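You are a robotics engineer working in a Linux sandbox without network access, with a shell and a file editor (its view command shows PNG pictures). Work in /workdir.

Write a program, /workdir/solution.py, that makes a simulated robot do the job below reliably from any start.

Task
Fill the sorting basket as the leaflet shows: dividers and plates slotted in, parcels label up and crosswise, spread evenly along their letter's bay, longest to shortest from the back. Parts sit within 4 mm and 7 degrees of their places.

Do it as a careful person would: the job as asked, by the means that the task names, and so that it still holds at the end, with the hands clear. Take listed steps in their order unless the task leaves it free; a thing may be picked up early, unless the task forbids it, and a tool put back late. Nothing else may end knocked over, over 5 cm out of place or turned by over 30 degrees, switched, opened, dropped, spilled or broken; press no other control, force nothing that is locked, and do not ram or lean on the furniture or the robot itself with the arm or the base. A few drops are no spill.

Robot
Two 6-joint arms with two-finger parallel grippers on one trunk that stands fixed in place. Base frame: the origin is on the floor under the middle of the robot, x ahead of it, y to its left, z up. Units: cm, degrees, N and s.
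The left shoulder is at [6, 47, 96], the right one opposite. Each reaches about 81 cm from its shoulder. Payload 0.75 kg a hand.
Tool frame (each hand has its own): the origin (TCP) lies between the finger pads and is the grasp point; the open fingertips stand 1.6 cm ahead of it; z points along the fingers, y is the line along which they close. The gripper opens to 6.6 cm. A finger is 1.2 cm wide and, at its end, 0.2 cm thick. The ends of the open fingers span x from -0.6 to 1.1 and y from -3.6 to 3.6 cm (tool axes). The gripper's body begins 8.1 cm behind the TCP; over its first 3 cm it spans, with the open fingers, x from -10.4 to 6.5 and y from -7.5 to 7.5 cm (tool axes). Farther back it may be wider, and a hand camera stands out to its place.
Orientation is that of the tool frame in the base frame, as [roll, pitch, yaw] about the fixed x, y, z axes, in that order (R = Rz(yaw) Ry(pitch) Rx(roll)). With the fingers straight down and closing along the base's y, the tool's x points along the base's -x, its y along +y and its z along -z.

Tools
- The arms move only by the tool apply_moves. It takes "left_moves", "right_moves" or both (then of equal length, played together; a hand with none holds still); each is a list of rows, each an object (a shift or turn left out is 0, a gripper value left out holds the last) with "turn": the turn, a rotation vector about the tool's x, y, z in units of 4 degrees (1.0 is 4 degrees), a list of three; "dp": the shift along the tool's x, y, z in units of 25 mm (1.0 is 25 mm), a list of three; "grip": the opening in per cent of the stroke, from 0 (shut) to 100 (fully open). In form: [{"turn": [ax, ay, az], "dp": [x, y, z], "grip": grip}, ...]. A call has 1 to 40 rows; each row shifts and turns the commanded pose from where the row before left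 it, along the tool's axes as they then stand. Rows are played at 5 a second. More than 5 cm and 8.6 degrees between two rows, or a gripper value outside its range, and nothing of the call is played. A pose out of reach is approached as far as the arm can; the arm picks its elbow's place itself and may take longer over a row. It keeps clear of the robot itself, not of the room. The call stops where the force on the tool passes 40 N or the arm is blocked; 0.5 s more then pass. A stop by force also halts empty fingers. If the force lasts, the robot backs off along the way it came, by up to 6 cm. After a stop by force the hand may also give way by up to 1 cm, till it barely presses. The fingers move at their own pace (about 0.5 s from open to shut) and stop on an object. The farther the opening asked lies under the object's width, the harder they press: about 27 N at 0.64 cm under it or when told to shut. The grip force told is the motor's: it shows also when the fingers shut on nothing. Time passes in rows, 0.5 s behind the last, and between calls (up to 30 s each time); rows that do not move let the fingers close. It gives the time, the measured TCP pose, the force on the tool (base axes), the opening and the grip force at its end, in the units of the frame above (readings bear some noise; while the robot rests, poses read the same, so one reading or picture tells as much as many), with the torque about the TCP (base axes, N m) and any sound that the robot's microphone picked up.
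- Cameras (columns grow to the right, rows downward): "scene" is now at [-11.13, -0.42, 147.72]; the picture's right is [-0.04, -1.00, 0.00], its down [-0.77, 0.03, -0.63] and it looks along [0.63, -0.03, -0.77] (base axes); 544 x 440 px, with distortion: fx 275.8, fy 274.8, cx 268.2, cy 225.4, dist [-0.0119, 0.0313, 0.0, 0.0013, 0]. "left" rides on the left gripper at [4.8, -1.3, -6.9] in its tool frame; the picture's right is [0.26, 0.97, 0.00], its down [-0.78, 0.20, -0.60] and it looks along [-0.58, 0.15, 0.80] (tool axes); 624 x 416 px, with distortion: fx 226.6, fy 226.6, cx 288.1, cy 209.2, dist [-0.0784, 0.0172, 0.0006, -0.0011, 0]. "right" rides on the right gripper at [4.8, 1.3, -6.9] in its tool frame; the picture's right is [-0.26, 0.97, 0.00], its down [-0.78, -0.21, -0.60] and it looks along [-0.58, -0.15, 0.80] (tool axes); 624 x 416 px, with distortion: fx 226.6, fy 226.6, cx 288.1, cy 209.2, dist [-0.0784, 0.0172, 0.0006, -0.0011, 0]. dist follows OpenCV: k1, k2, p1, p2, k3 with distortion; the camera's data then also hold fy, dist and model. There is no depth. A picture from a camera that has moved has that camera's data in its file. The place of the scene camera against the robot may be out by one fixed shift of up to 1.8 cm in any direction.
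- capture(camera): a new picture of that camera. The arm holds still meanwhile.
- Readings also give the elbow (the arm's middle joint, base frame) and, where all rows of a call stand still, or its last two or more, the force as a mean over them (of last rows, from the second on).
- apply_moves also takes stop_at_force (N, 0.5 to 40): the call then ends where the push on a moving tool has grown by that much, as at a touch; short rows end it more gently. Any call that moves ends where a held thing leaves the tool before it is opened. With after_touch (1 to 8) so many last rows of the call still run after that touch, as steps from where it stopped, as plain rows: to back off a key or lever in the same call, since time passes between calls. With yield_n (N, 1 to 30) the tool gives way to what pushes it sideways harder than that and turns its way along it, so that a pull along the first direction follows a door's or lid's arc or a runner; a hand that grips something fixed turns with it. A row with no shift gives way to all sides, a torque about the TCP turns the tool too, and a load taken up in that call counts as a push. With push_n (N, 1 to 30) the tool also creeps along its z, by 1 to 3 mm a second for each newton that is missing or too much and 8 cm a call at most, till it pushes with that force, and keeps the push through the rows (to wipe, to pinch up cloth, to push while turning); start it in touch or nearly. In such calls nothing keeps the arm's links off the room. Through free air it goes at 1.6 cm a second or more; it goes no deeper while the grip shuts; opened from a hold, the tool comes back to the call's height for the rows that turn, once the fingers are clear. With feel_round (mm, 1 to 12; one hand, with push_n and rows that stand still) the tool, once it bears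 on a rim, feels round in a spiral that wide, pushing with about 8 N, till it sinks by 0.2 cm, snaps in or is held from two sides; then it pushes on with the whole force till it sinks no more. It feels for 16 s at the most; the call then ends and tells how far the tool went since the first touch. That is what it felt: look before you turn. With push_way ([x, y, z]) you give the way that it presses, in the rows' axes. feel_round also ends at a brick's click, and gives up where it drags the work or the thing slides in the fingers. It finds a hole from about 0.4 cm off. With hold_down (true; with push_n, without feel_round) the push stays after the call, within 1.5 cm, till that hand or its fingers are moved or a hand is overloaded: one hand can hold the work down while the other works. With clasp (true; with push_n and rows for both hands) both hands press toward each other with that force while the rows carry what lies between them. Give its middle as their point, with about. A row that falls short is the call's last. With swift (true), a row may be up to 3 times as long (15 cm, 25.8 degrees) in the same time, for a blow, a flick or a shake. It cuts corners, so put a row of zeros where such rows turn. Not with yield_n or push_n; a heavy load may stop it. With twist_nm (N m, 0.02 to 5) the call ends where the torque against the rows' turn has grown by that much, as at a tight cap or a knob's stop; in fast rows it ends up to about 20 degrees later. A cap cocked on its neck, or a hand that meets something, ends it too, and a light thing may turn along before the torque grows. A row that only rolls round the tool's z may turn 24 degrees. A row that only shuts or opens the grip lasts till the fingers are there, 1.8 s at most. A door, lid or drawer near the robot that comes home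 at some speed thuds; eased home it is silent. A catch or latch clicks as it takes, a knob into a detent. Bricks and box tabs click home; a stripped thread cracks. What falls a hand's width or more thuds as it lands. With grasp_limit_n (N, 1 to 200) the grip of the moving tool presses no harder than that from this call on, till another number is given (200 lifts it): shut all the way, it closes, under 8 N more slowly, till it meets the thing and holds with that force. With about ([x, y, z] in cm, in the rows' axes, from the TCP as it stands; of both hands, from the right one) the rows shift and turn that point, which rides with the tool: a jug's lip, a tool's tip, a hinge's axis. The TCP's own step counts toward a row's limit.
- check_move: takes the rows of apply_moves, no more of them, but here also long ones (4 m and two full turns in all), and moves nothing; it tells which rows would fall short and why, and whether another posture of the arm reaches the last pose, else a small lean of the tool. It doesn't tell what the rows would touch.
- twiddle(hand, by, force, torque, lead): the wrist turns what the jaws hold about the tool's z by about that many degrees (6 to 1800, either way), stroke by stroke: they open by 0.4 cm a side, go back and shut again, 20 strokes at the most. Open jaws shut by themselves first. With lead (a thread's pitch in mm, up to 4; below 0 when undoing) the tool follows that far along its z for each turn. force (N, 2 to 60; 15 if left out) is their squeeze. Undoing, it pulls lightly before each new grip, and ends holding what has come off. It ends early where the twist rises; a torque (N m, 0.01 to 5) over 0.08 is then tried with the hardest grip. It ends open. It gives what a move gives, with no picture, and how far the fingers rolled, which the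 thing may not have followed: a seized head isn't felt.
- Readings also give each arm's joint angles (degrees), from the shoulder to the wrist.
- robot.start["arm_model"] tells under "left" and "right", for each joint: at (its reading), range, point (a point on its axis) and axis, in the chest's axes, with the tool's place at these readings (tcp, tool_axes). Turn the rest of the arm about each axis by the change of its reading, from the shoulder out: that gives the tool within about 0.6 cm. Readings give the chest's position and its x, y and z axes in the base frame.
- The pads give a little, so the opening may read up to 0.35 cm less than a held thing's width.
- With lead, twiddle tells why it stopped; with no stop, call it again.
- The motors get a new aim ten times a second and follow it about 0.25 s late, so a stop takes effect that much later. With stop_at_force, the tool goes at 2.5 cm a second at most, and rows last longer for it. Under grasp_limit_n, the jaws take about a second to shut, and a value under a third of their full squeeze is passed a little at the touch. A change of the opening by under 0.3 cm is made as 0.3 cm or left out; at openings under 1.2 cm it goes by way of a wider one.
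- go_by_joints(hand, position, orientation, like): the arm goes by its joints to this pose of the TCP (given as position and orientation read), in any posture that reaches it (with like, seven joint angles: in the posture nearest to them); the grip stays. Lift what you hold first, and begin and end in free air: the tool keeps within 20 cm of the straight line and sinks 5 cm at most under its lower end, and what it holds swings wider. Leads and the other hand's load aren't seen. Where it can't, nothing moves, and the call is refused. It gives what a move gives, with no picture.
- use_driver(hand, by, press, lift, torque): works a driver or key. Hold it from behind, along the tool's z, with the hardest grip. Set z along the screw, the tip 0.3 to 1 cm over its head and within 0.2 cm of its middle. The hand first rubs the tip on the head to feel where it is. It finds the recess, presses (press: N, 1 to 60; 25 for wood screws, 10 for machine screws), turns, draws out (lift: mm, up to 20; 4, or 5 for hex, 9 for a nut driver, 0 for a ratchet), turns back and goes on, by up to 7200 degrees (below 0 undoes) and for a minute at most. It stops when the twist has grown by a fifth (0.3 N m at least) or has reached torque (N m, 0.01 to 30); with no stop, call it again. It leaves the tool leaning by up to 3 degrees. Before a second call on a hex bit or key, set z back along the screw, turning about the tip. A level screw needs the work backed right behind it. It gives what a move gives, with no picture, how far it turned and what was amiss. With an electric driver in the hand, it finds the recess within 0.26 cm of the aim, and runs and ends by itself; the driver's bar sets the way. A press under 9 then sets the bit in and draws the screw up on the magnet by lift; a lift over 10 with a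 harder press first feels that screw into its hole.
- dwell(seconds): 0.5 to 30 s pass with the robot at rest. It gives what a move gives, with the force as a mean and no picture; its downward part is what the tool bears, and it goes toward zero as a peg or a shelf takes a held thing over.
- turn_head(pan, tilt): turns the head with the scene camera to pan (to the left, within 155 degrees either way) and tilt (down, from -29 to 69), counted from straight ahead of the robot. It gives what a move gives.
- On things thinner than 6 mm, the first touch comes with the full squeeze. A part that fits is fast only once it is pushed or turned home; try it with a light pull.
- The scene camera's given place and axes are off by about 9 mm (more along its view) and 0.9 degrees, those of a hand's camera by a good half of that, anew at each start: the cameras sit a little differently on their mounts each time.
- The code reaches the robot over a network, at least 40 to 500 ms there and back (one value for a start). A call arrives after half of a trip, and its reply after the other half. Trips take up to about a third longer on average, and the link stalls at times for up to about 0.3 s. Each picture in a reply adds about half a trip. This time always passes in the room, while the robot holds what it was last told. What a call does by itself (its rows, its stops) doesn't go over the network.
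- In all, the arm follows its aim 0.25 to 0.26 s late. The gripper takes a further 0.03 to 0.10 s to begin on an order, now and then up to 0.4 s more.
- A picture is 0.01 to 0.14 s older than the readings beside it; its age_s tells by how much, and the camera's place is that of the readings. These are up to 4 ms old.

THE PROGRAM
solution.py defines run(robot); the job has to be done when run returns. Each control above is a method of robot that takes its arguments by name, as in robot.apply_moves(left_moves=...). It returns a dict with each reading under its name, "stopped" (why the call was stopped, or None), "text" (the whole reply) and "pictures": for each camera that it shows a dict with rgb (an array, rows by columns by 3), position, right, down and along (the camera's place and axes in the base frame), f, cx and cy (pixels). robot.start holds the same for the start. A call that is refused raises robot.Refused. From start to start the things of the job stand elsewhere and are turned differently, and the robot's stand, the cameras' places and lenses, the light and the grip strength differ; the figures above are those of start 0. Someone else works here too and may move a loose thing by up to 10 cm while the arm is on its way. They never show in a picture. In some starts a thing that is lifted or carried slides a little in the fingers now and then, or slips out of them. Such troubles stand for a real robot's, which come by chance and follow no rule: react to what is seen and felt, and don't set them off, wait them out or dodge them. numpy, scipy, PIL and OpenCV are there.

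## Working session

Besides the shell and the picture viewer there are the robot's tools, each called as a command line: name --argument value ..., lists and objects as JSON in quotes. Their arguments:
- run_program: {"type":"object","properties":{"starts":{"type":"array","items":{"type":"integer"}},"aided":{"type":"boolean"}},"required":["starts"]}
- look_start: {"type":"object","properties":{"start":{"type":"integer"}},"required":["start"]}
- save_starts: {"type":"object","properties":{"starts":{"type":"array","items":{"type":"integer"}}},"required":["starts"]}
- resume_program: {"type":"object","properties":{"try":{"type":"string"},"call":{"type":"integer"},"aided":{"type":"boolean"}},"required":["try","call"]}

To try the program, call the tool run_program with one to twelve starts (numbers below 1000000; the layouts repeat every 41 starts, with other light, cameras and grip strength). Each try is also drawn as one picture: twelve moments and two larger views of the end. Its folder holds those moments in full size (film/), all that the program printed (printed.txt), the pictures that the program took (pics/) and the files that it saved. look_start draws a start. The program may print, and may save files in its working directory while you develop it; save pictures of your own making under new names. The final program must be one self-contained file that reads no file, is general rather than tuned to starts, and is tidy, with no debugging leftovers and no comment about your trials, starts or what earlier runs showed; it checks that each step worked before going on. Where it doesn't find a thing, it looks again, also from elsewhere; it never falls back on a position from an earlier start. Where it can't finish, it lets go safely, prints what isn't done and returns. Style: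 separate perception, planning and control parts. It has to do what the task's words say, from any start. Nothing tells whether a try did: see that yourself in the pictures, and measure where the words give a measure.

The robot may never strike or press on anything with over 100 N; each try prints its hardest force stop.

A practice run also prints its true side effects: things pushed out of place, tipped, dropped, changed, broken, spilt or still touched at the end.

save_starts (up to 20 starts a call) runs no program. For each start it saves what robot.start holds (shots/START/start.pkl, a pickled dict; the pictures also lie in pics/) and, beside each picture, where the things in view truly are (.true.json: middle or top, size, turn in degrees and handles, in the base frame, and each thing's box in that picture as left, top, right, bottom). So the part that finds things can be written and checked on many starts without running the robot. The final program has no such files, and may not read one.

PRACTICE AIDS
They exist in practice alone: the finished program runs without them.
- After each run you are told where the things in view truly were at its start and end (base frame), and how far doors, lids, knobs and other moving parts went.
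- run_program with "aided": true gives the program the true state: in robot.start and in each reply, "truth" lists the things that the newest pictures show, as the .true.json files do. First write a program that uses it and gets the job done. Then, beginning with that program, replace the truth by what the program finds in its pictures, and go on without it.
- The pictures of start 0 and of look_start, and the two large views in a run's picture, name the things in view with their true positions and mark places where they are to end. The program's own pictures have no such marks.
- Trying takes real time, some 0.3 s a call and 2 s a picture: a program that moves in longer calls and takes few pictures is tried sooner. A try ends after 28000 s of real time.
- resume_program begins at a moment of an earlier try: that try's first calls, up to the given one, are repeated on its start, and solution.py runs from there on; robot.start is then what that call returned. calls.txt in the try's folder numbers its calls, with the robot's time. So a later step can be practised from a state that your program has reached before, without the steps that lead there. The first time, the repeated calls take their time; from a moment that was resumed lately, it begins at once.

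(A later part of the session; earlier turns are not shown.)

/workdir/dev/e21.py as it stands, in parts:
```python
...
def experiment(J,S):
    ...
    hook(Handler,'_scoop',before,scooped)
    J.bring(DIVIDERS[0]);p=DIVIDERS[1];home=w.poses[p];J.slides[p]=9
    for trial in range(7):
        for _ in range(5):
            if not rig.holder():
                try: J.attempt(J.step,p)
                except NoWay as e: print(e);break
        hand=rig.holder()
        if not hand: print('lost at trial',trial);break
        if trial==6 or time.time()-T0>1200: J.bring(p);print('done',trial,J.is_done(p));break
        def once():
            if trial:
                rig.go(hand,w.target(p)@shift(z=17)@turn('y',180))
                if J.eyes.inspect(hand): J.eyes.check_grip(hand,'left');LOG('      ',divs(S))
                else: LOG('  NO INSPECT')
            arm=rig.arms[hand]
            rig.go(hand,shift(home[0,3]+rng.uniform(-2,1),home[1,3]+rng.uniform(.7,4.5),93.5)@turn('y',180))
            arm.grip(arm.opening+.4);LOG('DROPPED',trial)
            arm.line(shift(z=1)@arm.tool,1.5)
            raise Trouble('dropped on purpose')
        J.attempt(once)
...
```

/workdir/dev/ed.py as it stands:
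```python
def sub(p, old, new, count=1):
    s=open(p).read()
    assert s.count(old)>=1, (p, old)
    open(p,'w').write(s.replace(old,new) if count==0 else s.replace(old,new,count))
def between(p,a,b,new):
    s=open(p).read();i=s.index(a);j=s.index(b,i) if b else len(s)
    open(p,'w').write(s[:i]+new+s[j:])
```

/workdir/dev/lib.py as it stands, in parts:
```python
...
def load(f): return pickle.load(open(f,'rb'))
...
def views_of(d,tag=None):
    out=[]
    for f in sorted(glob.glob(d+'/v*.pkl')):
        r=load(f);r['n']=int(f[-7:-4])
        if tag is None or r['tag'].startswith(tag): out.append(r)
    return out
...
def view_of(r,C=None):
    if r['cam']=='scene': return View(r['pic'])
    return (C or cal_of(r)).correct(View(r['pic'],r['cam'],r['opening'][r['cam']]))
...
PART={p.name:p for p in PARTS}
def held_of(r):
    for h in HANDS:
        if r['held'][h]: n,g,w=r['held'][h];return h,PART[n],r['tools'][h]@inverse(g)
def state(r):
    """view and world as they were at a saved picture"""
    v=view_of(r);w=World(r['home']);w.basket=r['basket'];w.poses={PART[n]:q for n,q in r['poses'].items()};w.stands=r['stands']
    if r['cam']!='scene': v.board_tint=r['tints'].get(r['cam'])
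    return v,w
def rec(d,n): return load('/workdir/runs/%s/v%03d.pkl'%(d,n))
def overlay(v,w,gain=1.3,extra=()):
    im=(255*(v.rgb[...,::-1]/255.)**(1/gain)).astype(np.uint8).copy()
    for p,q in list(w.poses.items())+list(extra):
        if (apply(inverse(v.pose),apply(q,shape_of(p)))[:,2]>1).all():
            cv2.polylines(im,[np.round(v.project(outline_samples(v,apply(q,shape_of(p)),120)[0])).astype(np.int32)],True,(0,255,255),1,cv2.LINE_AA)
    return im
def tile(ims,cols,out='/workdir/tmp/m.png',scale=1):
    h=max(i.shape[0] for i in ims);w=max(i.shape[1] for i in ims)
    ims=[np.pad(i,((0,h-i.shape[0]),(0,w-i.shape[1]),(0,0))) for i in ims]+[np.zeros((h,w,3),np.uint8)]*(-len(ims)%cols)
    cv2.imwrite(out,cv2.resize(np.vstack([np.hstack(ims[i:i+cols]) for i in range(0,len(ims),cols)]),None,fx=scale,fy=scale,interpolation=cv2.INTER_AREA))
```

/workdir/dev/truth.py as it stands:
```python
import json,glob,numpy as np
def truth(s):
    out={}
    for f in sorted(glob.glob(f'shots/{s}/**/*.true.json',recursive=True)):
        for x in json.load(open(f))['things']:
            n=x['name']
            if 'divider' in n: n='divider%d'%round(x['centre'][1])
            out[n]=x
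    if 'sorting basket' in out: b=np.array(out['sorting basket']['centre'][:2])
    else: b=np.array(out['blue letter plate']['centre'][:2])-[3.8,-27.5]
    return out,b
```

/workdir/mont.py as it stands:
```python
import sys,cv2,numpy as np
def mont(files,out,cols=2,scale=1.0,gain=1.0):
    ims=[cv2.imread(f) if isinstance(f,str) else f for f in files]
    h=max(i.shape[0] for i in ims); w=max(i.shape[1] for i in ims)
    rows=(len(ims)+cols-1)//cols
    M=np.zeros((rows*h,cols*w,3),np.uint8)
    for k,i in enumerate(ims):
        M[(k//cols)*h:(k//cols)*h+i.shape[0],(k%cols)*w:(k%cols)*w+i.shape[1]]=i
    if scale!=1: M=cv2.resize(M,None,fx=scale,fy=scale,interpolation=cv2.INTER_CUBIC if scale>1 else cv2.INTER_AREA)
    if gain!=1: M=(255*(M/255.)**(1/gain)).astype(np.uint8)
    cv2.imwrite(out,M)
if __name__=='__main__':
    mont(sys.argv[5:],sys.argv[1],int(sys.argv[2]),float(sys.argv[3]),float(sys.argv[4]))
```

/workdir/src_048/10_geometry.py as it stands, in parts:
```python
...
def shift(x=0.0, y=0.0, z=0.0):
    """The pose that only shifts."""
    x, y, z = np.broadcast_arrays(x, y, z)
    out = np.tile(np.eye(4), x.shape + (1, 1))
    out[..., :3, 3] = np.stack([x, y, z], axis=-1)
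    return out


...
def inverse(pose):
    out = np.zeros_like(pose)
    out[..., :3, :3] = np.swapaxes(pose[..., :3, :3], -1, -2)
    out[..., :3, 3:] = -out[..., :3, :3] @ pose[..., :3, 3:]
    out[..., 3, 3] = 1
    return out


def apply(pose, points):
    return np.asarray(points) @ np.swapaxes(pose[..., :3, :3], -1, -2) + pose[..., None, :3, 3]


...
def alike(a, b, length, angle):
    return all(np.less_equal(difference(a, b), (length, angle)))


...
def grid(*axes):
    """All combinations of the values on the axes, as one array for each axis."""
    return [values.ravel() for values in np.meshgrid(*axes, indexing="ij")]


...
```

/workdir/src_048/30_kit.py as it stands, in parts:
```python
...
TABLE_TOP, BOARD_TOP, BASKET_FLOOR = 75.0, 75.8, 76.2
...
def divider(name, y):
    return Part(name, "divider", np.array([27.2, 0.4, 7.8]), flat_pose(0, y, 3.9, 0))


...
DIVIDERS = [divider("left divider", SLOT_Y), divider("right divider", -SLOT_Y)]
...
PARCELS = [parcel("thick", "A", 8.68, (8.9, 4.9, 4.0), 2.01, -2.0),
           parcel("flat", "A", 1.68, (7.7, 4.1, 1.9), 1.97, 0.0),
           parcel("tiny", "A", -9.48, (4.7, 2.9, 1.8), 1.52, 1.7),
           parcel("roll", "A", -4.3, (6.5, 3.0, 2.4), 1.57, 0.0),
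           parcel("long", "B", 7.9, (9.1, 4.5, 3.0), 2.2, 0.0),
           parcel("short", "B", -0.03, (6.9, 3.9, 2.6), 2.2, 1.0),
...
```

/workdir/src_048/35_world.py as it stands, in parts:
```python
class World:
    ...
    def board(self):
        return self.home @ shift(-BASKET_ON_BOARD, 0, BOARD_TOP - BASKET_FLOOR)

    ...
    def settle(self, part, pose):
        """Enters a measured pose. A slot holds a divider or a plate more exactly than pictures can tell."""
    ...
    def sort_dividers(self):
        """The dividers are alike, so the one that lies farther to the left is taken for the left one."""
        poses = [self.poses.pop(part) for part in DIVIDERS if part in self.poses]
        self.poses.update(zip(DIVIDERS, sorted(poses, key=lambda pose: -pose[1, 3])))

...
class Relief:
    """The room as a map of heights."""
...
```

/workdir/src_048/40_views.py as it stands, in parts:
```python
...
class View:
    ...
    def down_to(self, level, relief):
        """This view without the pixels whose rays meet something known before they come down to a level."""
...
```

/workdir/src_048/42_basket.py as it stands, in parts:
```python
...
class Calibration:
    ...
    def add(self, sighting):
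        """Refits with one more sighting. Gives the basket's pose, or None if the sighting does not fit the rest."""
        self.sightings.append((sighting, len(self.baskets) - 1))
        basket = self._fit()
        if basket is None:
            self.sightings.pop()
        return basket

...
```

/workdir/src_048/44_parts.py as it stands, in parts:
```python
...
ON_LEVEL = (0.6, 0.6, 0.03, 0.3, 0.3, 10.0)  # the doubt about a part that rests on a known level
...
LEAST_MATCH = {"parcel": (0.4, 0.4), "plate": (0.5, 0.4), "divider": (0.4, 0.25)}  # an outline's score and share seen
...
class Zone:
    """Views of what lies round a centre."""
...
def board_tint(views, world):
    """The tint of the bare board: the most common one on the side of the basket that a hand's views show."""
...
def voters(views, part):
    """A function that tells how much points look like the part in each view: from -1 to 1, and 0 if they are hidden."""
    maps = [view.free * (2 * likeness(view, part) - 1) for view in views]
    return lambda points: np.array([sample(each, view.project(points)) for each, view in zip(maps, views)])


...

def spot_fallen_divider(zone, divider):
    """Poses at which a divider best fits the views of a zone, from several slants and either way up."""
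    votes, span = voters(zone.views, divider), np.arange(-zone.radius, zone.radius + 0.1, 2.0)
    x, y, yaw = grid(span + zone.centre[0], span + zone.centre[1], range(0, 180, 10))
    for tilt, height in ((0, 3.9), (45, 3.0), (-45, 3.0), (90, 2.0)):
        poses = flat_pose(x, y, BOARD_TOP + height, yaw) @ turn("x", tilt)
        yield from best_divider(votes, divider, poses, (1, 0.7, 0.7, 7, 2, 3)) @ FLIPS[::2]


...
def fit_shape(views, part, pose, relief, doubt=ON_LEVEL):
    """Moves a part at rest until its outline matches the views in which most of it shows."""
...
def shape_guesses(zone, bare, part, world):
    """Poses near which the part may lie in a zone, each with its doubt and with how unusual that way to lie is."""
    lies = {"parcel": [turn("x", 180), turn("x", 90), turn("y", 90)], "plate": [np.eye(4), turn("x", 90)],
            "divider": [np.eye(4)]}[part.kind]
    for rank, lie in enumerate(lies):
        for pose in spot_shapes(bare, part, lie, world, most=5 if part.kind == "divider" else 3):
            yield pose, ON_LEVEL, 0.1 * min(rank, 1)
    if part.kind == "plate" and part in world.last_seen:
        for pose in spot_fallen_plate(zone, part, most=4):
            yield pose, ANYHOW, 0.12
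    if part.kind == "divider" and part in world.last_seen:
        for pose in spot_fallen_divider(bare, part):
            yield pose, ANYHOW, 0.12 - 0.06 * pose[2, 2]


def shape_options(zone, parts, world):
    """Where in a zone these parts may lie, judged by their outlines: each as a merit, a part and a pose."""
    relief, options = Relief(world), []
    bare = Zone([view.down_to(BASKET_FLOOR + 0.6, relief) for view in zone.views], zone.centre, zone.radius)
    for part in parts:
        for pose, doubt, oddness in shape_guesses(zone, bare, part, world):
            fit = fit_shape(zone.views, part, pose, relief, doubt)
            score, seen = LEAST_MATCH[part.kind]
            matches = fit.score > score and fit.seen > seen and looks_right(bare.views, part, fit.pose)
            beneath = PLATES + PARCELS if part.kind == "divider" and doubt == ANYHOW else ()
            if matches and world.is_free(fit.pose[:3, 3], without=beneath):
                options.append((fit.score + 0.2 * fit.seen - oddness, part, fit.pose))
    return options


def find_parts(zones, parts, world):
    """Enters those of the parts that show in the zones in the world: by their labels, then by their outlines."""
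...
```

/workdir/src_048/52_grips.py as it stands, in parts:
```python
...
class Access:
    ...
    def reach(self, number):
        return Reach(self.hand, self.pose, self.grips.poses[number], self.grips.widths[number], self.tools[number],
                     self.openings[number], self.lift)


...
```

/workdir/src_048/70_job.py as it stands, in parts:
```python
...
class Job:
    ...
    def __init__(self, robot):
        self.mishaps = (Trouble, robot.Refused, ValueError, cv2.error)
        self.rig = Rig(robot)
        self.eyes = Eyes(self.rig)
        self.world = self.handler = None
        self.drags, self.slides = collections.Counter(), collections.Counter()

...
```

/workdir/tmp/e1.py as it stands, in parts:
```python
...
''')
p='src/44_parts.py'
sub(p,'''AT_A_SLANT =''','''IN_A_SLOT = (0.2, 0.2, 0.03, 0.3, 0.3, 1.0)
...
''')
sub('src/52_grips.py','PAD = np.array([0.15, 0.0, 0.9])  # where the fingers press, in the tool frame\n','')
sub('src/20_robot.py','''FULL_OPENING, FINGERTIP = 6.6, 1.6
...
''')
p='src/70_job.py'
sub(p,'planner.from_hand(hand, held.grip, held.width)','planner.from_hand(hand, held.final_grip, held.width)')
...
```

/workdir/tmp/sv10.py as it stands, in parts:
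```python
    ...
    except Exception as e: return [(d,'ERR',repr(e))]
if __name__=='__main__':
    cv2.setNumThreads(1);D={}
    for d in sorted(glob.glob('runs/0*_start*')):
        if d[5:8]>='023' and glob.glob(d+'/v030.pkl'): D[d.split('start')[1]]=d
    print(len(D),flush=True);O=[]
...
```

```bash
cd /workdir; sed -n 1,75p runs/048_start94/log.txt | cut -c1-150; grep -n -E "EXC|STOP|LAY|slide to" runs/048_start94/log.txt | cut -c1-170 | head -30; python3 tmp/fin.py 048
```

```text
home [41.   -8.96] 0.13711869934910034 t=98 real 87 call 32 v14
survey t=149 real 256 call 57 v26 missing [] leaflet 12.0
    right divider truth-est [-6.14 -0.16 -0.  ] yaw -0 tilt 0 (est tilt 0)
left divider t=149 real 256 call 57 v26
 pick right axis y pad [0.  0.  1.9] lean 0 tip 0 at [ 40.05 -44.99  79.71]
  v26 confirm moved 0.14 0 truth-est [-0.17  0.17 -0.01] yaw -0 tilt 0 (est tilt 0)
 put right axis y pad [-0.12  0.    1.89] lean 0 tip 0 at [40.99 -3.39 80.1 ]
  v27 grip unseen truth-est [-0.22 -0.03  0.03] yaw 0 tilt 1 (est tilt 1)
  tilt 0
  v28 grip unseen truth-est [-0.21 -0.07  0.12] yaw -0 tilt 1 (est tilt 1)
    sinks 1 True [ 0.1  -0.18  0.19] F [1.2 0.3 4.5] w 0.32
    sinks 1 True [-0.02  0.06  0.21] F [-0.9  0.7  4.6] w 0.29
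  seated [-0.01  0.04 -0.09 -0.25 -0.23  0.12] right
  v29 RESULT left divider +0 [0. 0. 0. 0.] truth-est [-0.23  0.02 -0.  ] yaw -0 tilt 0 (est tilt 0)
right divider t=228 real 344 call 85 v30
 pick right axis y pad [0.  0.  1.9] lean 0 tip 0 at [ 46.04 -50.    79.7 ]
  v30 confirm moved 0.23 0 truth-est [-6.14  0.07 -0.  ] yaw -0 tilt 0 (est tilt 0)
 put right axis y pad [-0.18  0.    1.81] lean 0 tip 0 at [ 41.06 -14.53  80.1 ]
  v31 grip unseen truth-est [-6.14  0.01  0.02] yaw 0 tilt 0 (est tilt 0)
  tilt 0
  v32 grip unseen truth-est [-6.33 -0.03  1.21] yaw 0 tilt 11 (est tilt 0)
    sinks 1 True [ 0.12 -0.17 -0.07] F [ 1.3 -1.1  2.7] w 0.32
    sinks 1 False [0.7  0.5  2.67] F [-5.2 -5.8 32.2] w 0.32
  v33 grip unseen truth-est [-6.2  -0.2   3.33] yaw 1 tilt 31 (est tilt 2)
    sinks 1 True [-0.07 -0.05 -0.12] F [-0.6  0.4 -0.3] w 0.29
    sinks 1 False [0.62 0.73 2.66] F [-4.1 -4.1 35.5] w 0.32
  v34 grip unseen truth-est [-6.19 -0.19  3.4 ] yaw 0 tilt 31 (est tilt 3)
    sinks 1 True [-0.19  0.03 -0.09] F [-0.1 -0.8  0.1] w 0.29
    sinks 1 False [0.51 0.66 2.61] F [-5.3 -3.9 32.4] w 0.32
  v35 grip unseen truth-est [-6.18 -0.19  3.44] yaw 1 tilt 31 (est tilt 3)
    sinks 1 True [-0.13 -0.04 -0.12] F [0.7 0.7 0.3] w 0.29
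    sinks 1 False [0.51 0.74 2.6 ] F [-4.7 -3.4 32.9] w 0.32
  v36 grip unseen truth-est [-6.14 -0.22  3.42] yaw -0 tilt 31 (est tilt 3)
    sinks 1 True [-0.07 -0.04 -0.11] F [0.6 0.  1.2] w 0.29
    sinks 1 False [0.59 0.7  2.6 ] F [-4.4 -4.  31.7] w 0.32
  v37 grip unseen truth-est [-6.22 -0.23  3.38] yaw -0 tilt 31 (est tilt 3)
    sinks 1 True [-0.05  0.09 -0.  ] F [0.  0.5 0.3] w 0.29
    sinks 1 False [0.53 0.74 2.58] F [-4.9 -3.8 35.3] w 0.32
  v38 grip unseen truth-est [-6.17 -0.23  3.42] yaw 1 tilt 31 (est tilt 3)
    sinks 1 True [-0.08  0.07 -0.02] F [-0.7  0.3  0.2] w 0.29
    sinks 1 False [0.43 0.69 2.54] F [-4.3 -4.7 31.5] w 0.32
  v39 grip unseen truth-est [-6.17 -0.21  3.53] yaw -0 tilt 31 (est tilt 3)
    sinks 1 True [-0.19  0.06 -0.13] F [-0.4 -0.3  0.4] w 0.29
    sinks 1 False [0.44 0.62 2.54] F [-6.3 -4.9 30.6] w 0.32
  v40 grip unseen truth-est [-6.23 -0.16  3.52] yaw -0 tilt 31 (est tilt 3)
    sinks 1 True [-0.2   0.   -0.11] F [0.  0.9 0.2] w 0.29
    sinks 1 False [0.55 0.64 2.51] F [-3.7 -3.9 29.6] w 0.32
  v41 grip unseen truth-est [-6.18 -0.21  3.58] yaw -0 tilt 31 (est tilt 3)
    sinks 1 True [-0.06  0.16 -0.02] F [ 0.  -0.1  0.7] w 0.29
    sinks 1 False [0.53 0.75 2.5 ] F [-4.7 -2.8 33.4] w 0.32
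  v42 grip unseen truth-est [-6.18 -0.15  3.57] yaw -0 tilt 31 (est tilt 3)
    sinks 1 True [-0.03  0.11  0.02] F [-0.4  0.7  1.4] w 0.29
    sinks 1 False [0.44 0.69 2.49] F [-4.6 -4.6 30.6] w 0.32
  v43 grip unseen truth-est [-6.19 -0.17  3.64] yaw 1 tilt 32 (est tilt 3)
    sinks 1 True [-0.04  0.07 -0.04] F [0.9 0.2 1.2] w 0.29
    sinks 1 False [0.51 0.68 2.48] F [-4.  -4.9 31.3] w 0.32
  EXC Trouble('the right divider does not go in')
  TROUBLE t=408 real 585 call 194 v44 NoneType: None

  RELOCATE t=412 real 589 call 196 v44
 put right axis y pad [-0.18  0.    1.81] lean 0 tip 0 at [ 41.15 -14.39  80.1 ]
  v46 offer unseen truth-est [-5.98 -0.07  3.75] yaw -0 tilt 33 (est tilt 1)
  v47 grip unseen truth-est [-5.98  0.03  3.75] yaw -0 tilt 33 (est tilt 1)
  tilt 0
  v48 grip unseen truth-est [-6.11 -0.14  3.77] yaw 0 tilt 34 (est tilt 0)
    sinks 1 True [-0.15 -0.01 -0.14] F [-0.5  0.4  0.5] w 0.29
    sinks 1 False [0.45 0.75 2.46] F [-3.3 -2.9 32.4] w 0.32
  v49 grip unseen truth-est [-6.16 -0.24  3.61] yaw 0 tilt 32 (est tilt 2)
    sinks 1 True [-0.17 -0.01 -0.12] F [ 0.2  1.  -0.1] w 0.29
    sinks 1 False [0.52 0.68 2.44] F [-4.7 -5.2 31. ] w 0.32
  v50 grip unseen truth-est [-6.22 -0.18  3.64] yaw -0 tilt 32 (est tilt 2)
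    sinks 1 True [-0.1  -0.   -0.28] F [-1.2 -2.4  0.6] w 0.29
    sinks 1 False [0.6  0.79 2.4 ] F [-3.6 -3.6 35.6] w 0.32
  v51 grip unseen truth-est [-6.26 -0.23  3.67] yaw 1 tilt 31 (est tilt 3)
    sinks 1 True [-0.07  0.03 -0.14] F [ 0.2 -0.1  1.3] w 0.29
57:  EXC Trouble('the right divider does not go in')
101:  EXC Trouble('the right divider does not go in')
163:  EXC Trouble('the right divider does not go in')
229:  EXC Trouble('the right divider does not go in')
297:  EXC Trouble('the right divider does not go in')
306:  STOP 695 stopped in row 9 (right hand): the force on the tool passed its limit at 42 N (the readings are from after the stop); the commanded pose is now the measure
307:  EXC Trouble('a move was stopped: stopped in row 9 (right hand): the force on the tool passed its limit at 42 N (the readings are from after the stop); the commanded
337:  EXC NoWay('no way to bring the right divider to its place')
445:  EXC Traceback (most recent call last):
048_start102 15 basket [ 0.  -0.1] -90.0 0.0 rel [(0.2, 'roll', -91.0), (0.17, 'stubby', -92.0)] abs [(0.29, 'roll'), (0.22, 'long')]
048_start104 15 basket [0. 0.] -90.0 0.0 rel [(0.27, 'roll', -90.0), (0.2, 'slim', -91.0)] abs [(0.27, 'roll'), (0.2, 'slim')]
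048_start111 15 basket [-0.1  0. ] -90.0 0.3 rel [(0.35, 'basket', -90.0), (0.29, 'thick', -88.0)] abs [(0.42, 'basket'), (0.33, 'tiny')]
048_start84 15 basket [0.1 0.1] -90.0 0.3 rel [(0.23, 'basket', -90.0), (0.18, 'square', -89.0)] abs [(0.35, 'square'), (0.24, 'basket')]
048_start94 15 basket [0.4 0.4] -90.0 -0.3 rel [(50.7, 'stubby', -164.0), (38.86, 'square', -94.0)] abs [(51.24, 'stubby'), (39.2, 'square')]
048_start97 15 basket [ 0.  -0.1] -90.0 0.0 rel [(0.26, 'tiny', -90.0), (0.24, 'thick', -92.0)] abs [(0.19, 'flat'), (0.18, 'tiny')]
```

```bash
cd /workdir && sed -n '445,$p' runs/048_start94/log.txt | tail -4; grep offer runs/048_start94/log.txt | head -5; cat > tmp/s94.py <<'E'
from lib import *
d='048_start94'
R=views_of('runs/'+d,'survey');last=rec(d,26)
w=state(last)[1]
ims=[]
for r in R:
    if r['cam']=='right':
        im=overlay(view_of(r),w);cv2.putText(im,str(r['n']),(5,25),0,.8,(0,0,255),2);ims.append(im)
for n in (26,30,31,46):
    r=rec(d,n);v,w=state(r);h=held_of(r);im=overlay(v,w,extra=[h[1:]] if h else []);cv2.putText(im,str(n),(5,25),0,.8,(0,0,255),2);ims.append(im)
tile(ims,3,scale=.85)
E
PYTHONPATH=dev:$PYTHONPATH python3 tmp/s94.py
```

```text
                 ~~~~~~~~~~^^^^^^^
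IndexError: index 0 is out of bounds for axis 0 with size 0

end t=2178 real 2694 call 1105 v213 drags 1
  v46 offer unseen truth-est [-5.98 -0.07  3.75] yaw -0 tilt 33 (est tilt 1)
  v62 offer unseen truth-est [-6.09 -0.07  3.97] yaw 1 tilt 33 (est tilt 0)
  v78 offer unseen truth-est [-6.08 -0.12  4.06] yaw 0 tilt 33 (est tilt 0)
  v94 offer unseen truth-est [-6.21 -0.14  4.15] yaw 0 tilt 33 (est tilt 1)
  v118 offer unseen truth-est [-10.99  -0.19   0.03] yaw 0 tilt 1 (est tilt 1)
```

View /workdir/tmp/m.png

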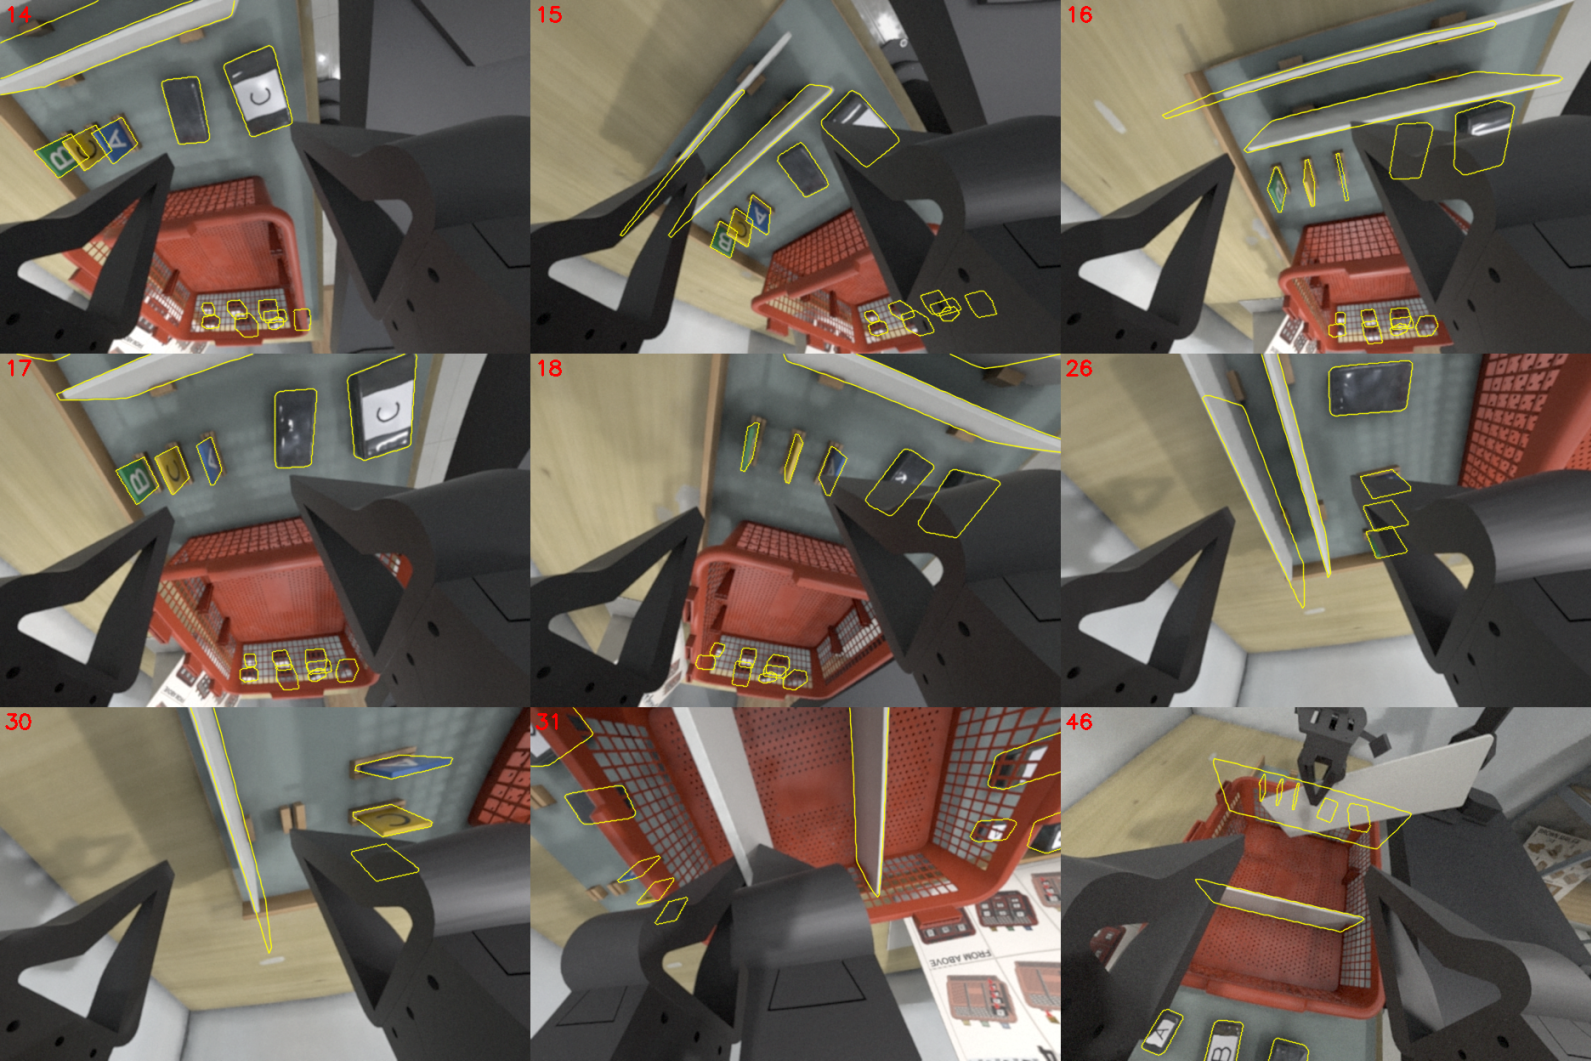

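```bash
cd /workdir && sed -n '440,$p' runs/048_start94/log.txt | cut -c1-160 | grep -v '^ *[~^]*$'; sed -n '/^class SlotSearch/,$p' src/54_basket_plans.py
```

```text
 put left axis y pad [0.67 0.   0.41] lean 20 tip 13 at [33.5  -8.57 77.2 ]
  v210 grip moved 0.29 0 truth-est [ 0.15 -0.    0.11] yaw -0 tilt 13 (est tilt 13)
  v211 grip moved 0.06 0 truth-est [ 0.16 -0.06  0.04] yaw -0 tilt 13 (est tilt 13)
  v212 RESULT slim parcel +0 [ 0.05 -0.04 -0.    1.23] truth-est [0.05 0.02 0.  ] yaw -0 tilt 0 (est tilt 0)
wide parcel t=2178 real 2689 call 1105 v213
  EXC Traceback (most recent call last):
  File "solution.py", line 3216, in wrapped
    try: action(*a)
  File "solution.py", line 2956, in step
    reach, cost = Planner(world, part, world.target(part)).from_rest(world.poses[part])
  File "solution.py", line 1896, in from_rest
    return self._take(pose, askew_grips(self.part, pose).charged(self.LAST_RESORT_COST))
  File "solution.py", line 1884, in _take
    held = holds[plan.number]
  File "solution.py", line 1489, in __getitem__
    return Grips(self.poses[index], self.widths[index], self.costs[index])
IndexError: index 0 is out of bounds for axis 0 with size 0
Traceback (most recent call last):
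  File "solution.py", line 3221, in run
    try: experiment(J,S)
  File "solution.py", line 3224, in experiment
    def experiment(J,S): J.run()
  File "solution.py", line 3033, in run
    self.fill()
  File "solution.py", line 3016, in fill
    self.bring(part)
  File "solution.py", line 3149, in g
    r=f(self,*a,**k)
  File "solution.py", line 2992, in bring
    troubles += not self.attempt(self.step, part)
  File "solution.py", line 3219, in attempt
    return _f(self,wrapped,*a)
  File "solution.py", line 2900, in attempt
    action(*arguments)
  File "solution.py", line 3216, in wrapped
    try: action(*a)
  File "solution.py", line 2956, in step
    reach, cost = Planner(world, part, world.target(part)).from_rest(world.poses[part])
  File "solution.py", line 1896, in from_rest
    return self._take(pose, askew_grips(self.part, pose).charged(self.LAST_RESORT_COST))
  File "solution.py", line 1884, in _take
    held = holds[plan.number]
  File "solution.py", line 1489, in __getitem__
    return Grips(self.poses[index], self.widths[index], self.costs[index])
IndexError: index 0 is out of bounds for axis 0 with size 0
end t=2178 real 2694 call 1105 v213 drags 1
class SlotSearch:
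    """Where a slot may truly lie, given the places at which a part did not go in. All in the slot's frame."""

    CATCH, SCATTER = 0.13, 0.17

    def __init__(self, part, tilted):
        self.ends = np.array([(-0.45, 0, 0), (0.45, 0, 0)]) * part.size * (not tilted)
        self.counts = np.array([part.kind == "plate" and not tilted, 1, 0])  # which errors keep the part out
        across, more = grid(*[np.arange(-0.6, 0.61, 0.05)] * 2)
        if part.kind == "plate":
            self.offsets = shift(more * self.counts[0], across)
        else:
            self.offsets = flat_pose(0, across, 0, np.degrees(more / self.ends[1, 0]))
        self.chances = (1 + (across ** 2 + more ** 2) / 0.3 ** 2) ** -2.5

    def _nearness(self, offset, width):
        gaps = (apply(self.offsets, self.ends) - apply(offset, self.ends)[..., None, :, :]) * self.counts
        return np.exp(-0.5 * (gaps ** 2).sum(axis=-1).max(axis=-1) / width ** 2)

    def failed_at(self, lead):
        self.chances *= 1 - 0.85 * self._nearness(lead, self.CATCH)

    def best_guess(self):
        """The likeliest pose of the slot."""
        return self.offsets[np.argmax(self._nearness(self.offsets, self.SCATTER) @ self.chances)]
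```

```bash
cd /workdir && python3 - <<'E'
import sys;sys.path.insert(0,'dev')
from ed import *
p='src/52_grips.py'
sub(p,'''        held = holds[plan.number]
        return hand and replace(picks[hand].reach(plan.number), grip=held.poses, width=held.widths), plan.cost
''','''        if not hand:
            return None, np.inf
        held = holds[plan.number]
        return replace(picks[hand].reach(plan.number), grip=held.poses, width=held.widths), plan.cost
''')
sub('src/70_job.py','(Trouble, robot.Refused, ValueError, cv2.error)','(Trouble, robot.Refused, ValueError, LookupError, cv2.error)')
E
cat > tmp/lw.py <<'E'
from lib import *
import multiprocessing as mp
def lengthwise(views, divider, pose):
    steps = np.arange(-12, 12.1, 0.25)
    x, y = grid(np.linspace(-0.48, 0.48, 50), (-0.5, 0, 0.5))
    edge = np.column_stack([x, y, np.full(len(x), 0.45)]) * divider.size
    votes = voters(views, divider)(apply(pose @ shift(steps), edge)).reshape(len(views), len(steps), -1, 3).max(axis=-1)
    return pose @ shift(steps[np.argmax((0.4 * votes + 0.6*votes.clip(max=0)).sum(axis=(0, 2)) - 0.3 * abs(steps))])
def one(d):
    try:
        A=[load(f) for f in sorted(glob.glob(d+'/v*.pkl'))[:60]]
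        R=[r for r in A if r['tag']=='survey'];k=max(i for i,r in enumerate(A) if r['tag']=='survey');last=A[k+1]
        w=state(last)[1];P={p:w.poses.pop(p) for p in DIVIDERS};relief=Relief(w)
        V=[view_of(r) for r in R if r['cam']=='right'];t=board_tint(V,w)
        for v in V: v.board_tint=t
        V=[v.down_to(BASKET_FLOOR+.6,relief) for v in V];out=[]
        for p,q in P.items():
            q=q.copy();q[0,3]=w.board[0,3]
            out.append((d[5:],'survey',p.name,[round(lengthwise(V,p,shift(dx)@q)[0,3]-q[0,3],2) for dx in (-6,-2,0,2,6)]))
        seen=set()
        for r in A:
            if r['tag'].startswith('confirm') and 'divider' in r['tag'] and r['tag'] not in seen:
                seen.add(r['tag']);p=PART[r['tag'][8:]];v,w=state(r);q=w.poses[p].copy();q[0,3]=w.board[0,3];v.board_tint=t
                v=v.down_to(BOARD_TOP+2.1,Relief(w,without=p))
                out.append((d[5:],'confirm',p.name,[round(lengthwise([v],p,shift(dx)@q)[0,3]-q[0,3],2) for dx in (-6,-2,0,2,6)]))
        return out
    except Exception as e: return [(d,'ERR',repr(e))]
if __name__=='__main__':
    cv2.setNumThreads(1);D={}
    for d in sorted(glob.glob('runs/0*_start*')):
        if d[5:8]>='023' and glob.glob(d+'/v030.pkl'): D[d.split('start')[1]]=d
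    with mp.Pool(2) as P: O=sum(P.map(one,list(D.values())),[])
    for kind in('survey','confirm'):
        E=np.array([o[3] for o in O if o[1]==kind]);print(kind,len(E));print(np.percentile(E,[0,5,50,95,100],axis=0))
    for o in [o for o in O if o[1]=='ERR' or np.abs(o[3]).max()>1.][:25]: print(o[:3],o[1]!='ERR' and np.array(o[3]))
E
export OMP_NUM_THREADS=1 OPENBLAS_NUM_THREADS=1; time PYTHONPATH=dev:$PYTHONPATH timeout 560 python3 tmp/lw.py
```

```text
survey 156
[[-9.75 -6.75 -0.75 -1.   -1.  ]
 [-0.75 -0.75 -0.75 -0.75 -0.75]
 [-0.25 -0.25  0.    0.    0.  ]
 [ 0.5   0.5   0.5   0.75  0.56]
 [ 1.    1.    0.75  1.    1.  ]]
confirm 147
[[-8.75 -8.75 -8.75 -8.75 -6.  ]
 [-6.   -4.8  -4.42 -4.42 -0.5 ]
 [ 0.25  0.25  0.25  0.5   0.5 ]
 [ 1.    1.    1.17  1.25  1.25]
 [ 1.75  1.75  1.75  1.75  1.75]]
('023_start10', 'confirm', 'right divider') [1.   1.   1.25 1.25 1.25]
('043_start4', 'confirm', 'right divider') [1.5 1.5 1.5 1.5 1.5]
('044_start1', 'confirm', 'left divider') [-1.5  -1.5   0.5   0.75  0.75]
('024_start16', 'survey', 'left divider') [-9.75 -0.75 -0.75 -0.75 -0.75]
('043_start14', 'confirm', 'left divider') [-8.75 -8.75 -8.75 -8.75 -5.5 ]
('041_start8', 'confirm', 'left divider') [-6.5 -6.5 -6.5 -6.5 -6. ]
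('027_start17', 'confirm', 'right divider') [-2.25  0.5   0.5   0.5   0.5 ]
('026_start23', 'confirm', 'left divider') [-8.25 -8.25 -8.25 -8.25 -5.  ]
('027_start27', 'confirm', 'left divider') [-1.25 -1.25  0.5   1.    1.  ]
('028_start45', 'confirm', 'left divider') [0.5 0.5 0.5 1.5 1.5]
('028_start45', 'confirm', 'right divider') [1.25 1.25 1.25 1.25 1.25]
('028_start51', 'confirm', 'left divider') [0.25 0.25 0.25 1.25 1.25]
('028_start51', 'confirm', 'right divider') [1.25 1.25 1.25 1.25 1.25]
('029_start79', 'survey', 'left divider') [-6.   -0.75 -0.25 -0.25 -0.75]
('029_start86', 'survey', 'left divider') [-6.75 -0.    0.    0.    0.  ]
('029_start86', 'survey', 'right divider') [-6.75 -6.75  0.25  0.25  0.25]
('029_start86', 'confirm', 'left divider') [1.25 0.5  1.   1.25 1.25]
('029_start92', 'confirm', 'right divider') [1.5  1.5  1.25 1.5  1.5 ]
('030_start127', 'confirm', 'left divider') [-5.75 -2.    0.    0.    0.  ]
('030_start127', 'confirm', 'right divider') [1.25 1.25 1.25 1.25 1.25]
('030_start133', 'survey', 'left divider') [-8.25  0.25  0.25  0.25  0.25]
('030_start133', 'confirm', 'right divider') [1.75 1.75 1.75 1.75 1.75]
('030_start57', 'survey', 'left divider') [-9.75 -0.75 -0.75 -0.75 -0.75]
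('032_start64', 'confirm', 'left divider') [-8.5  -8.5  -8.5  -8.5  -5.75]
('032_start66', 'confirm', 'left divider') [1.   1.   1.25 1.25 1.25]
real	0m30.295s
user	0m46.484s
sys	0m6.300s
```

```bash
cd /workdir && python3 - <<'E'
import sys;sys.path.insert(0,'dev')
from ed import *
p='src/44_parts.py'
sub(p,'''def spot_fallen_divider(''','''def slid_lengthwise(views, divider, pose):
    """Slides an upright divider along its length until all its upper edge has its colour, for that shows edge-on."""
    steps, (y, x) = np.arange(-12, 12.1, 0.25), grid((-0.5, 0, 0.5), np.linspace(-0.48, 0.48, 50))
    edges = apply(pose @ shift(steps), np.column_stack([x, y, np.full(len(x), 0.45)]) * divider.size)
    votes = voters(views, divider)(edges).reshape(len(views), len(steps), 3, -1).max(axis=2)
    return pose @ shift(steps[np.argmax(np.minimum(votes, 0.4 * votes).sum(axis=(0, 2)) - 0.3 * abs(steps))])


def spot_fallen_divider(''')
sub(p,'''            yield pose, ON_LEVEL, 0.1 * min(rank, 1)
''','''            slid = slid_lengthwise(bare.views, part, pose) if part.kind == "divider" else pose
            if alike(slid, pose, 1.0, 1.0):
                yield pose, ON_LEVEL, 0.1 * min(rank, 1)
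            else:
                yield from ((slid, ON_LEVEL, 0.0), (pose, ON_LEVEL, 0.1))
''')
E
grep -n "def grid" -A4 src/10_geometry.py
cat > tmp/lw2.py <<'E'
from lib import *
import multiprocessing as mp
def one(d):
    try:
        A=[load(f) for f in sorted(glob.glob(d+'/v*.pkl'))[:45]]
        R=[r for r in A if r['tag']=='survey'];k=max(i for i,r in enumerate(A) if r['tag']=='survey');last=A[k+1]
        w=state(last)[1];w.stands=[];P={p:w.poses.pop(p) for p in DIVIDERS}
        for p in PARCELS:
            if p in w.poses and w.poses[p][2,2]<.7: del w.poses[p]
        V=[view_of(r) for r in R if r['cam']=='right'];t=board_tint(V,w)
        for v in V: v.board_tint=t
        z=Zone(V,(w.board@shift(0,-34))[:3,3],26.)
        opts=[(round(m,2),*(inverse(w.board)@q)[:2,3].round(1).tolist()) for m,p,q in shape_options(z,DIVIDERS[:1],w)] if 'start94' in d else None
        find_parts([z],DIVIDERS,w) if 0 else None
        for p in DIVIDERS:
            o=shape_options(z,[p],w)
            if o: w.settle(p,max(o,key=lambda o:o[0])[2])
        w.sort_dividers()
        return d[5:],[(inverse(w.board)@Q[p])[:2,3].round(2).tolist() if p in Q else [99,99] for Q in (P,w.poses) for p in DIVIDERS],opts
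    except Exception as e: return d,None,repr(e)
if __name__=='__main__':
    cv2.setNumThreads(1);D={}
    for d in sorted(glob.glob('runs/0*_start*')):
        if d[5:8]>='023' and glob.glob(d+'/v030.pkl'): D[d.split('start')[1]]=d
    with mp.Pool(2) as P: O=P.map(one,list(D.values()))
    E=np.array([o[1] for o in O if o[1]]).reshape(-1,8)-[0,-36,0,-41.2]*2;print(len(E));print(np.percentile(E,[0,5,50,95,100],axis=0))
    for o in O:
        if not o[1] or o[2] or abs(np.array(o[1])[:,0]).max()>.45: print(o)
E
export OMP_NUM_THREADS=1 OPENBLAS_NUM_THREADS=1; time PYTHONPATH=dev:$PYTHONPATH timeout 560 python3 tmp/lw2.py
```

```text
114:def grid(*axes):
115-    """All combinations of the values on the axes, as one array for each axis."""
116-    return [values.ravel() for values in np.meshgrid(*axes, indexing="ij")]
117-
118-
78
[[-0.2  -0.17 -0.31 -0.2  -0.2  -0.17 -0.31 -0.21]
 [-0.17 -0.12 -0.19 -0.13 -0.17 -0.12 -0.19 -0.13]
 [-0.03  0.06 -0.03 -0.05 -0.03  0.06 -0.04 -0.05]
 [ 0.22  0.16  0.16  0.01  0.22  0.16  0.26  0.01]
 [ 0.47  0.22  6.15  0.15  0.47  0.22  2.91  0.14]]
('030_start127', [[0.23, -35.91], [0.53, -41.31], [0.23, -35.91], [0.53, -41.31]], None)
('030_start133', [[0.47, -35.78], [0.55, -41.23], [0.47, -35.78], [0.55, -41.23]], None)
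('048_start94', [[0.16, -36.03], [6.15, -41.05], [0.16, -36.03], [2.91, -41.06]], [(np.float64(0.72), -0.0, -41.1), (np.float64(0.71), 0.2, -36.0), (np.float64(0.88), 2.9, -41.1), (np.float64(0.63), 6.1, -41.1)])
real	1m20.747s
user	2m27.165s
sys	0m10.135s
```

```bash
cd /workdir && python3 - <<'E'
import sys;sys.path.insert(0,'dev')
from ed import *
p='src/44_parts.py'
sub(p,'''            slid = slid_lengthwise(bare.views, part, pose) if part.kind == "divider" else pose
            if alike(slid, pose, 1.0, 1.0):
                yield pose, ON_LEVEL, 0.1 * min(rank, 1)
            else:
                yield from ((slid, ON_LEVEL, 0.0), (pose, ON_LEVEL, 0.1))
''','''            yield pose, ON_LEVEL, 0.1 * min(rank, 1)
''')
sub(p,'''            score, seen = LEAST_MATCH[part.kind]
''','''            if part.kind == "divider" and doubt == ON_LEVEL:
                slid = slid_lengthwise(bare.views, part, fit.pose)
                fit = fit if alike(slid, fit.pose, 1.3, 1.0) else fit_shape(zone.views, part, slid, relief, doubt)
            score, seen = LEAST_MATCH[part.kind]
''')
E
export OMP_NUM_THREADS=1 OPENBLAS_NUM_THREADS=1; time PYTHONPATH=dev:$PYTHONPATH timeout 560 python3 tmp/lw2.py; cat tmp/fd7.py; cat dev/aid.py
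```

```text
78
[[-0.2  -0.17 -0.31 -0.2  -0.2  -0.17 -0.31 -0.2 ]
 [-0.17 -0.12 -0.19 -0.13 -0.17 -0.12 -0.19 -0.13]
 [-0.03  0.06 -0.03 -0.05 -0.03  0.06 -0.04 -0.05]
 [ 0.22  0.16  0.16  0.01  0.22  0.16  0.15  0.01]
 [ 0.47  0.22  6.15  0.15  0.47  0.22  0.55  0.07]]
('030_start127', [[0.23, -35.91], [0.53, -41.31], [0.23, -35.91], [0.53, -41.31]], None)
('030_start133', [[0.47, -35.78], [0.55, -41.23], [0.47, -35.78], [0.55, -41.23]], None)
('048_start94', [[0.16, -36.03], [6.15, -41.05], [0.16, -36.03], [-0.04, -41.13]], [(np.float64(0.72), -0.0, -41.1), (np.float64(0.71), 0.2, -36.0), (np.float64(0.71), -0.0, -41.1)])
from lib import *
def d2(q): return '%s yaw %.0f tilt %.0f slope %.0f'%(q[:3,3],yaw_of(q),np.degrees(np.arccos(np.clip(q[2,2],-1,1))),np.degrees(np.arcsin(q[2,0])))
cases=[('043_start9',45),('041_start1',45),('041_start2',45),('024_start3',48)]
for d in sys.argv[1:]:
    N=[r['n'] for r in views_of('/workdir/runs/'+d,'search') if 'divider' in r['tag'] and r['cam']!='scene']
    k=0
    while k+2<len(N):
        if N[k+2]==N[k]+2: cases.append((d,N[k]));k+=3
        else: k+=1
G={}
for d,n0 in cases:
    R=[rec(d,n) for n in range(n0,n0+3)];V=[state(r)[0] for r in R];w=state(R[0])[1]
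    if d not in G:
        b=[t['centre'][:2] for n in range(4) for t in rec(d,n)['truth'] or [] if t['name']=='sorting basket'][0];G[d]=gauge(w.home,b)
    part=[p for p in DIVIDERS if p not in w.poses][0];w.last_seen[part]=0
    T=[t for r in R for t in r['truth'] if 'divider' in t['name'] and all(np.linalg.norm(apply(G[d],[t['centre']])[0]-q[:3,3])>1.3 for p,q in w.poses.items() if p.kind=='divider')]
    if not T: continue
    c=np.array(T[0]['centre'])+np.r_[np.random.default_rng(n0).uniform(-4,4,2),0]
    t0=time.time();find_parts([Zone(V,c,12.)],[part],w);q=w.poses.get(part)
    if not T: print(d,n0,'no truth',q is not None and d2(q));continue
    t=min(T,key=lambda t:np.linalg.norm(t['centre']-(c if q is None else q[:3,3])))
    tc=apply(G[d],[t['centre']])[0]
    print(d,n0,'true tilt',t['tilt'],'|','NOT FOUND %s'%(tc-c) if q is None else 'err %s tilt %.0f'%(tc-q[:3,3],np.degrees(np.arccos(np.clip(q[2,2],-1,1)))),'%.1fs'%(time.time()-t0))

# ---- dev: truth helpers
BY_NAME={p.name:p for p in PARTS};BY_NAME.update({'blue letter plate':PLATES[0],'green letter plate':PLATES[2],'yellow letter plate':PLATES[1]})
def true_pose(t):
    if 'divider' in t['name']: return flat_pose(*t['centre'],wrap(t['yaw']+90,180))
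    return flat_pose(*t['centre'],t['yaw'])@turn('x',180 if t.get('tilt',0)>135 else 0)
def true_world(things,b=None):
    things=list(things)
    for t in things:
        if t['name']=='sorting basket': b=t['centre'][:2]
    w=World(flat_pose(*b,BASKET_FLOOR,0))
    D=sorted([t for t in things if 'divider' in t['name']],key=lambda t:-t['centre'][1])
    for p,t in list(zip(DIVIDERS,D))+[(BY_NAME[t['name']],t) for t in things if t['name'] in BY_NAME]:
        w.poses[p]=true_pose(t)
        if p.kind!='parcel': w.stands+=stands_of(p,w.poses[p])
    return w
def gauge(home,b): return home@inverse(flat_pose(b[0],b[1],BASKET_FLOOR,0))
def guarded(f):
    def run(robot):
        try: f(robot)
        except Exception: LOG(traceback.format_exc()[-1500:])
    return run
def seed_world(S,w):
    T=S.truth;b=T['sorting basket']['centre'][:2];S.G=gauge(w.home,b);tw=true_world(T.values(),b)
    w.poses={p:S.G@q for p,q in tw.poses.items()};w.stands=[(S.G@q,h) for q,h in tw.stands]
def truth_for(S,part,near):
    c=[t for t in S.truth.values() if (BY_NAME.get(t['name']) is part) or (part.kind=='divider' and 'divider' in t['name'])]
    if not c: return None
    return min(c,key=lambda t:np.linalg.norm(apply(S.G,[t['centre']])[0]-near[:3,3]))
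def truth_error(S,part,pose,fresh=True):
    t=truth_for(S,part,pose)
    if t is None or (fresh and not any(t is x for x in S.last.get('truth',[]))): return 'unseen'
    p=S.G@true_pose(t)
    return 'truth-est %s yaw %.0f tilt %s (est tilt %.0f)'%((p-pose)[:3,3],wrap(yaw_of(p)-yaw_of(pose)),t.get('tilt'),np.degrees(np.arccos(np.clip(pose[2,2],-1,1))))
class TrueEyes:
    def __init__(s,rig,S): s.rig,s.S=rig,S
    def floor(s,v):
        w=s.rig.world;f=sight_floor(v,w.basket,1.5)
        if f is None: return 'no floor'
        B=v.pose@inverse(f.camera);mid=shift(*f.middle);e=to_vector(inverse(w.basket@mid)@B@mid)
        if f.holes>80 and abs(e[:2]).max()<.4: w.move_basket(w.basket@mid@flat_pose(e[0],e[1],0,e[5])@inverse(mid))
        return 'floor %d lead %.0f %s'%(f.holes,f.lead,e)
    def confirm(s,part,hand):
        s.S.tag='confirm '+part.name;v=s.rig.picture(hand);w=s.rig.world
        p=s.S.G@true_pose(truth_for(s.S,part,w.poses[part]))
        if abs(wrap(yaw_of(p)-yaw_of(w.poses[part])))>150: p=p@turn('z',180)
        w.poses[part]=p;return p
    def check_grip(s,hand):
        h=s.rig.held[hand];s.S.tag='grip '+h.part.name;v=s.rig.picture(hand)
        LOG('  v%d grip'%(s.S.n-1),truth_error(s.S,h.part,v.tool@inverse(h.grip)),s.floor(v))
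    def check_offer(s,giver):
        h=s.rig.held[giver];s.S.tag='offer '+h.part.name;v=s.rig.picture(other(giver))
        LOG('  v%d offer'%(s.S.n-1),truth_error(s.S,h.part,s.rig.arms[giver].tool@inverse(h.grip)))
    def result(s,part,hand):
        s.S.tag='result '+part.name;s.rig.open(hand);v=s.rig.picture(hand);f=s.floor(v);w=s.rig.world
        LOG('  v%d RESULT'%(s.S.n-1),truth_error(s.S,part,w.poses[part]),f)
def describe(st):
    if isinstance(st,Handover): return 'handover to %s at %s'%(st.hand,st.pose[:3,3])
    G=st.pose@st.grip
    return '%s axis %s pad %s lean %.0f tip %.0f at %s'%(st.hand,'xyz'[np.argmax(abs(st.grip[:3,1]))],apply(st.grip,[PAD])[0],np.degrees(np.arccos(np.clip(-G[2,2],-1,1))),difference(G,st.tool)[1],st.pose[:3,3])
real	1m25.910s
user	2m37.719s
sys	0m9.673s
```

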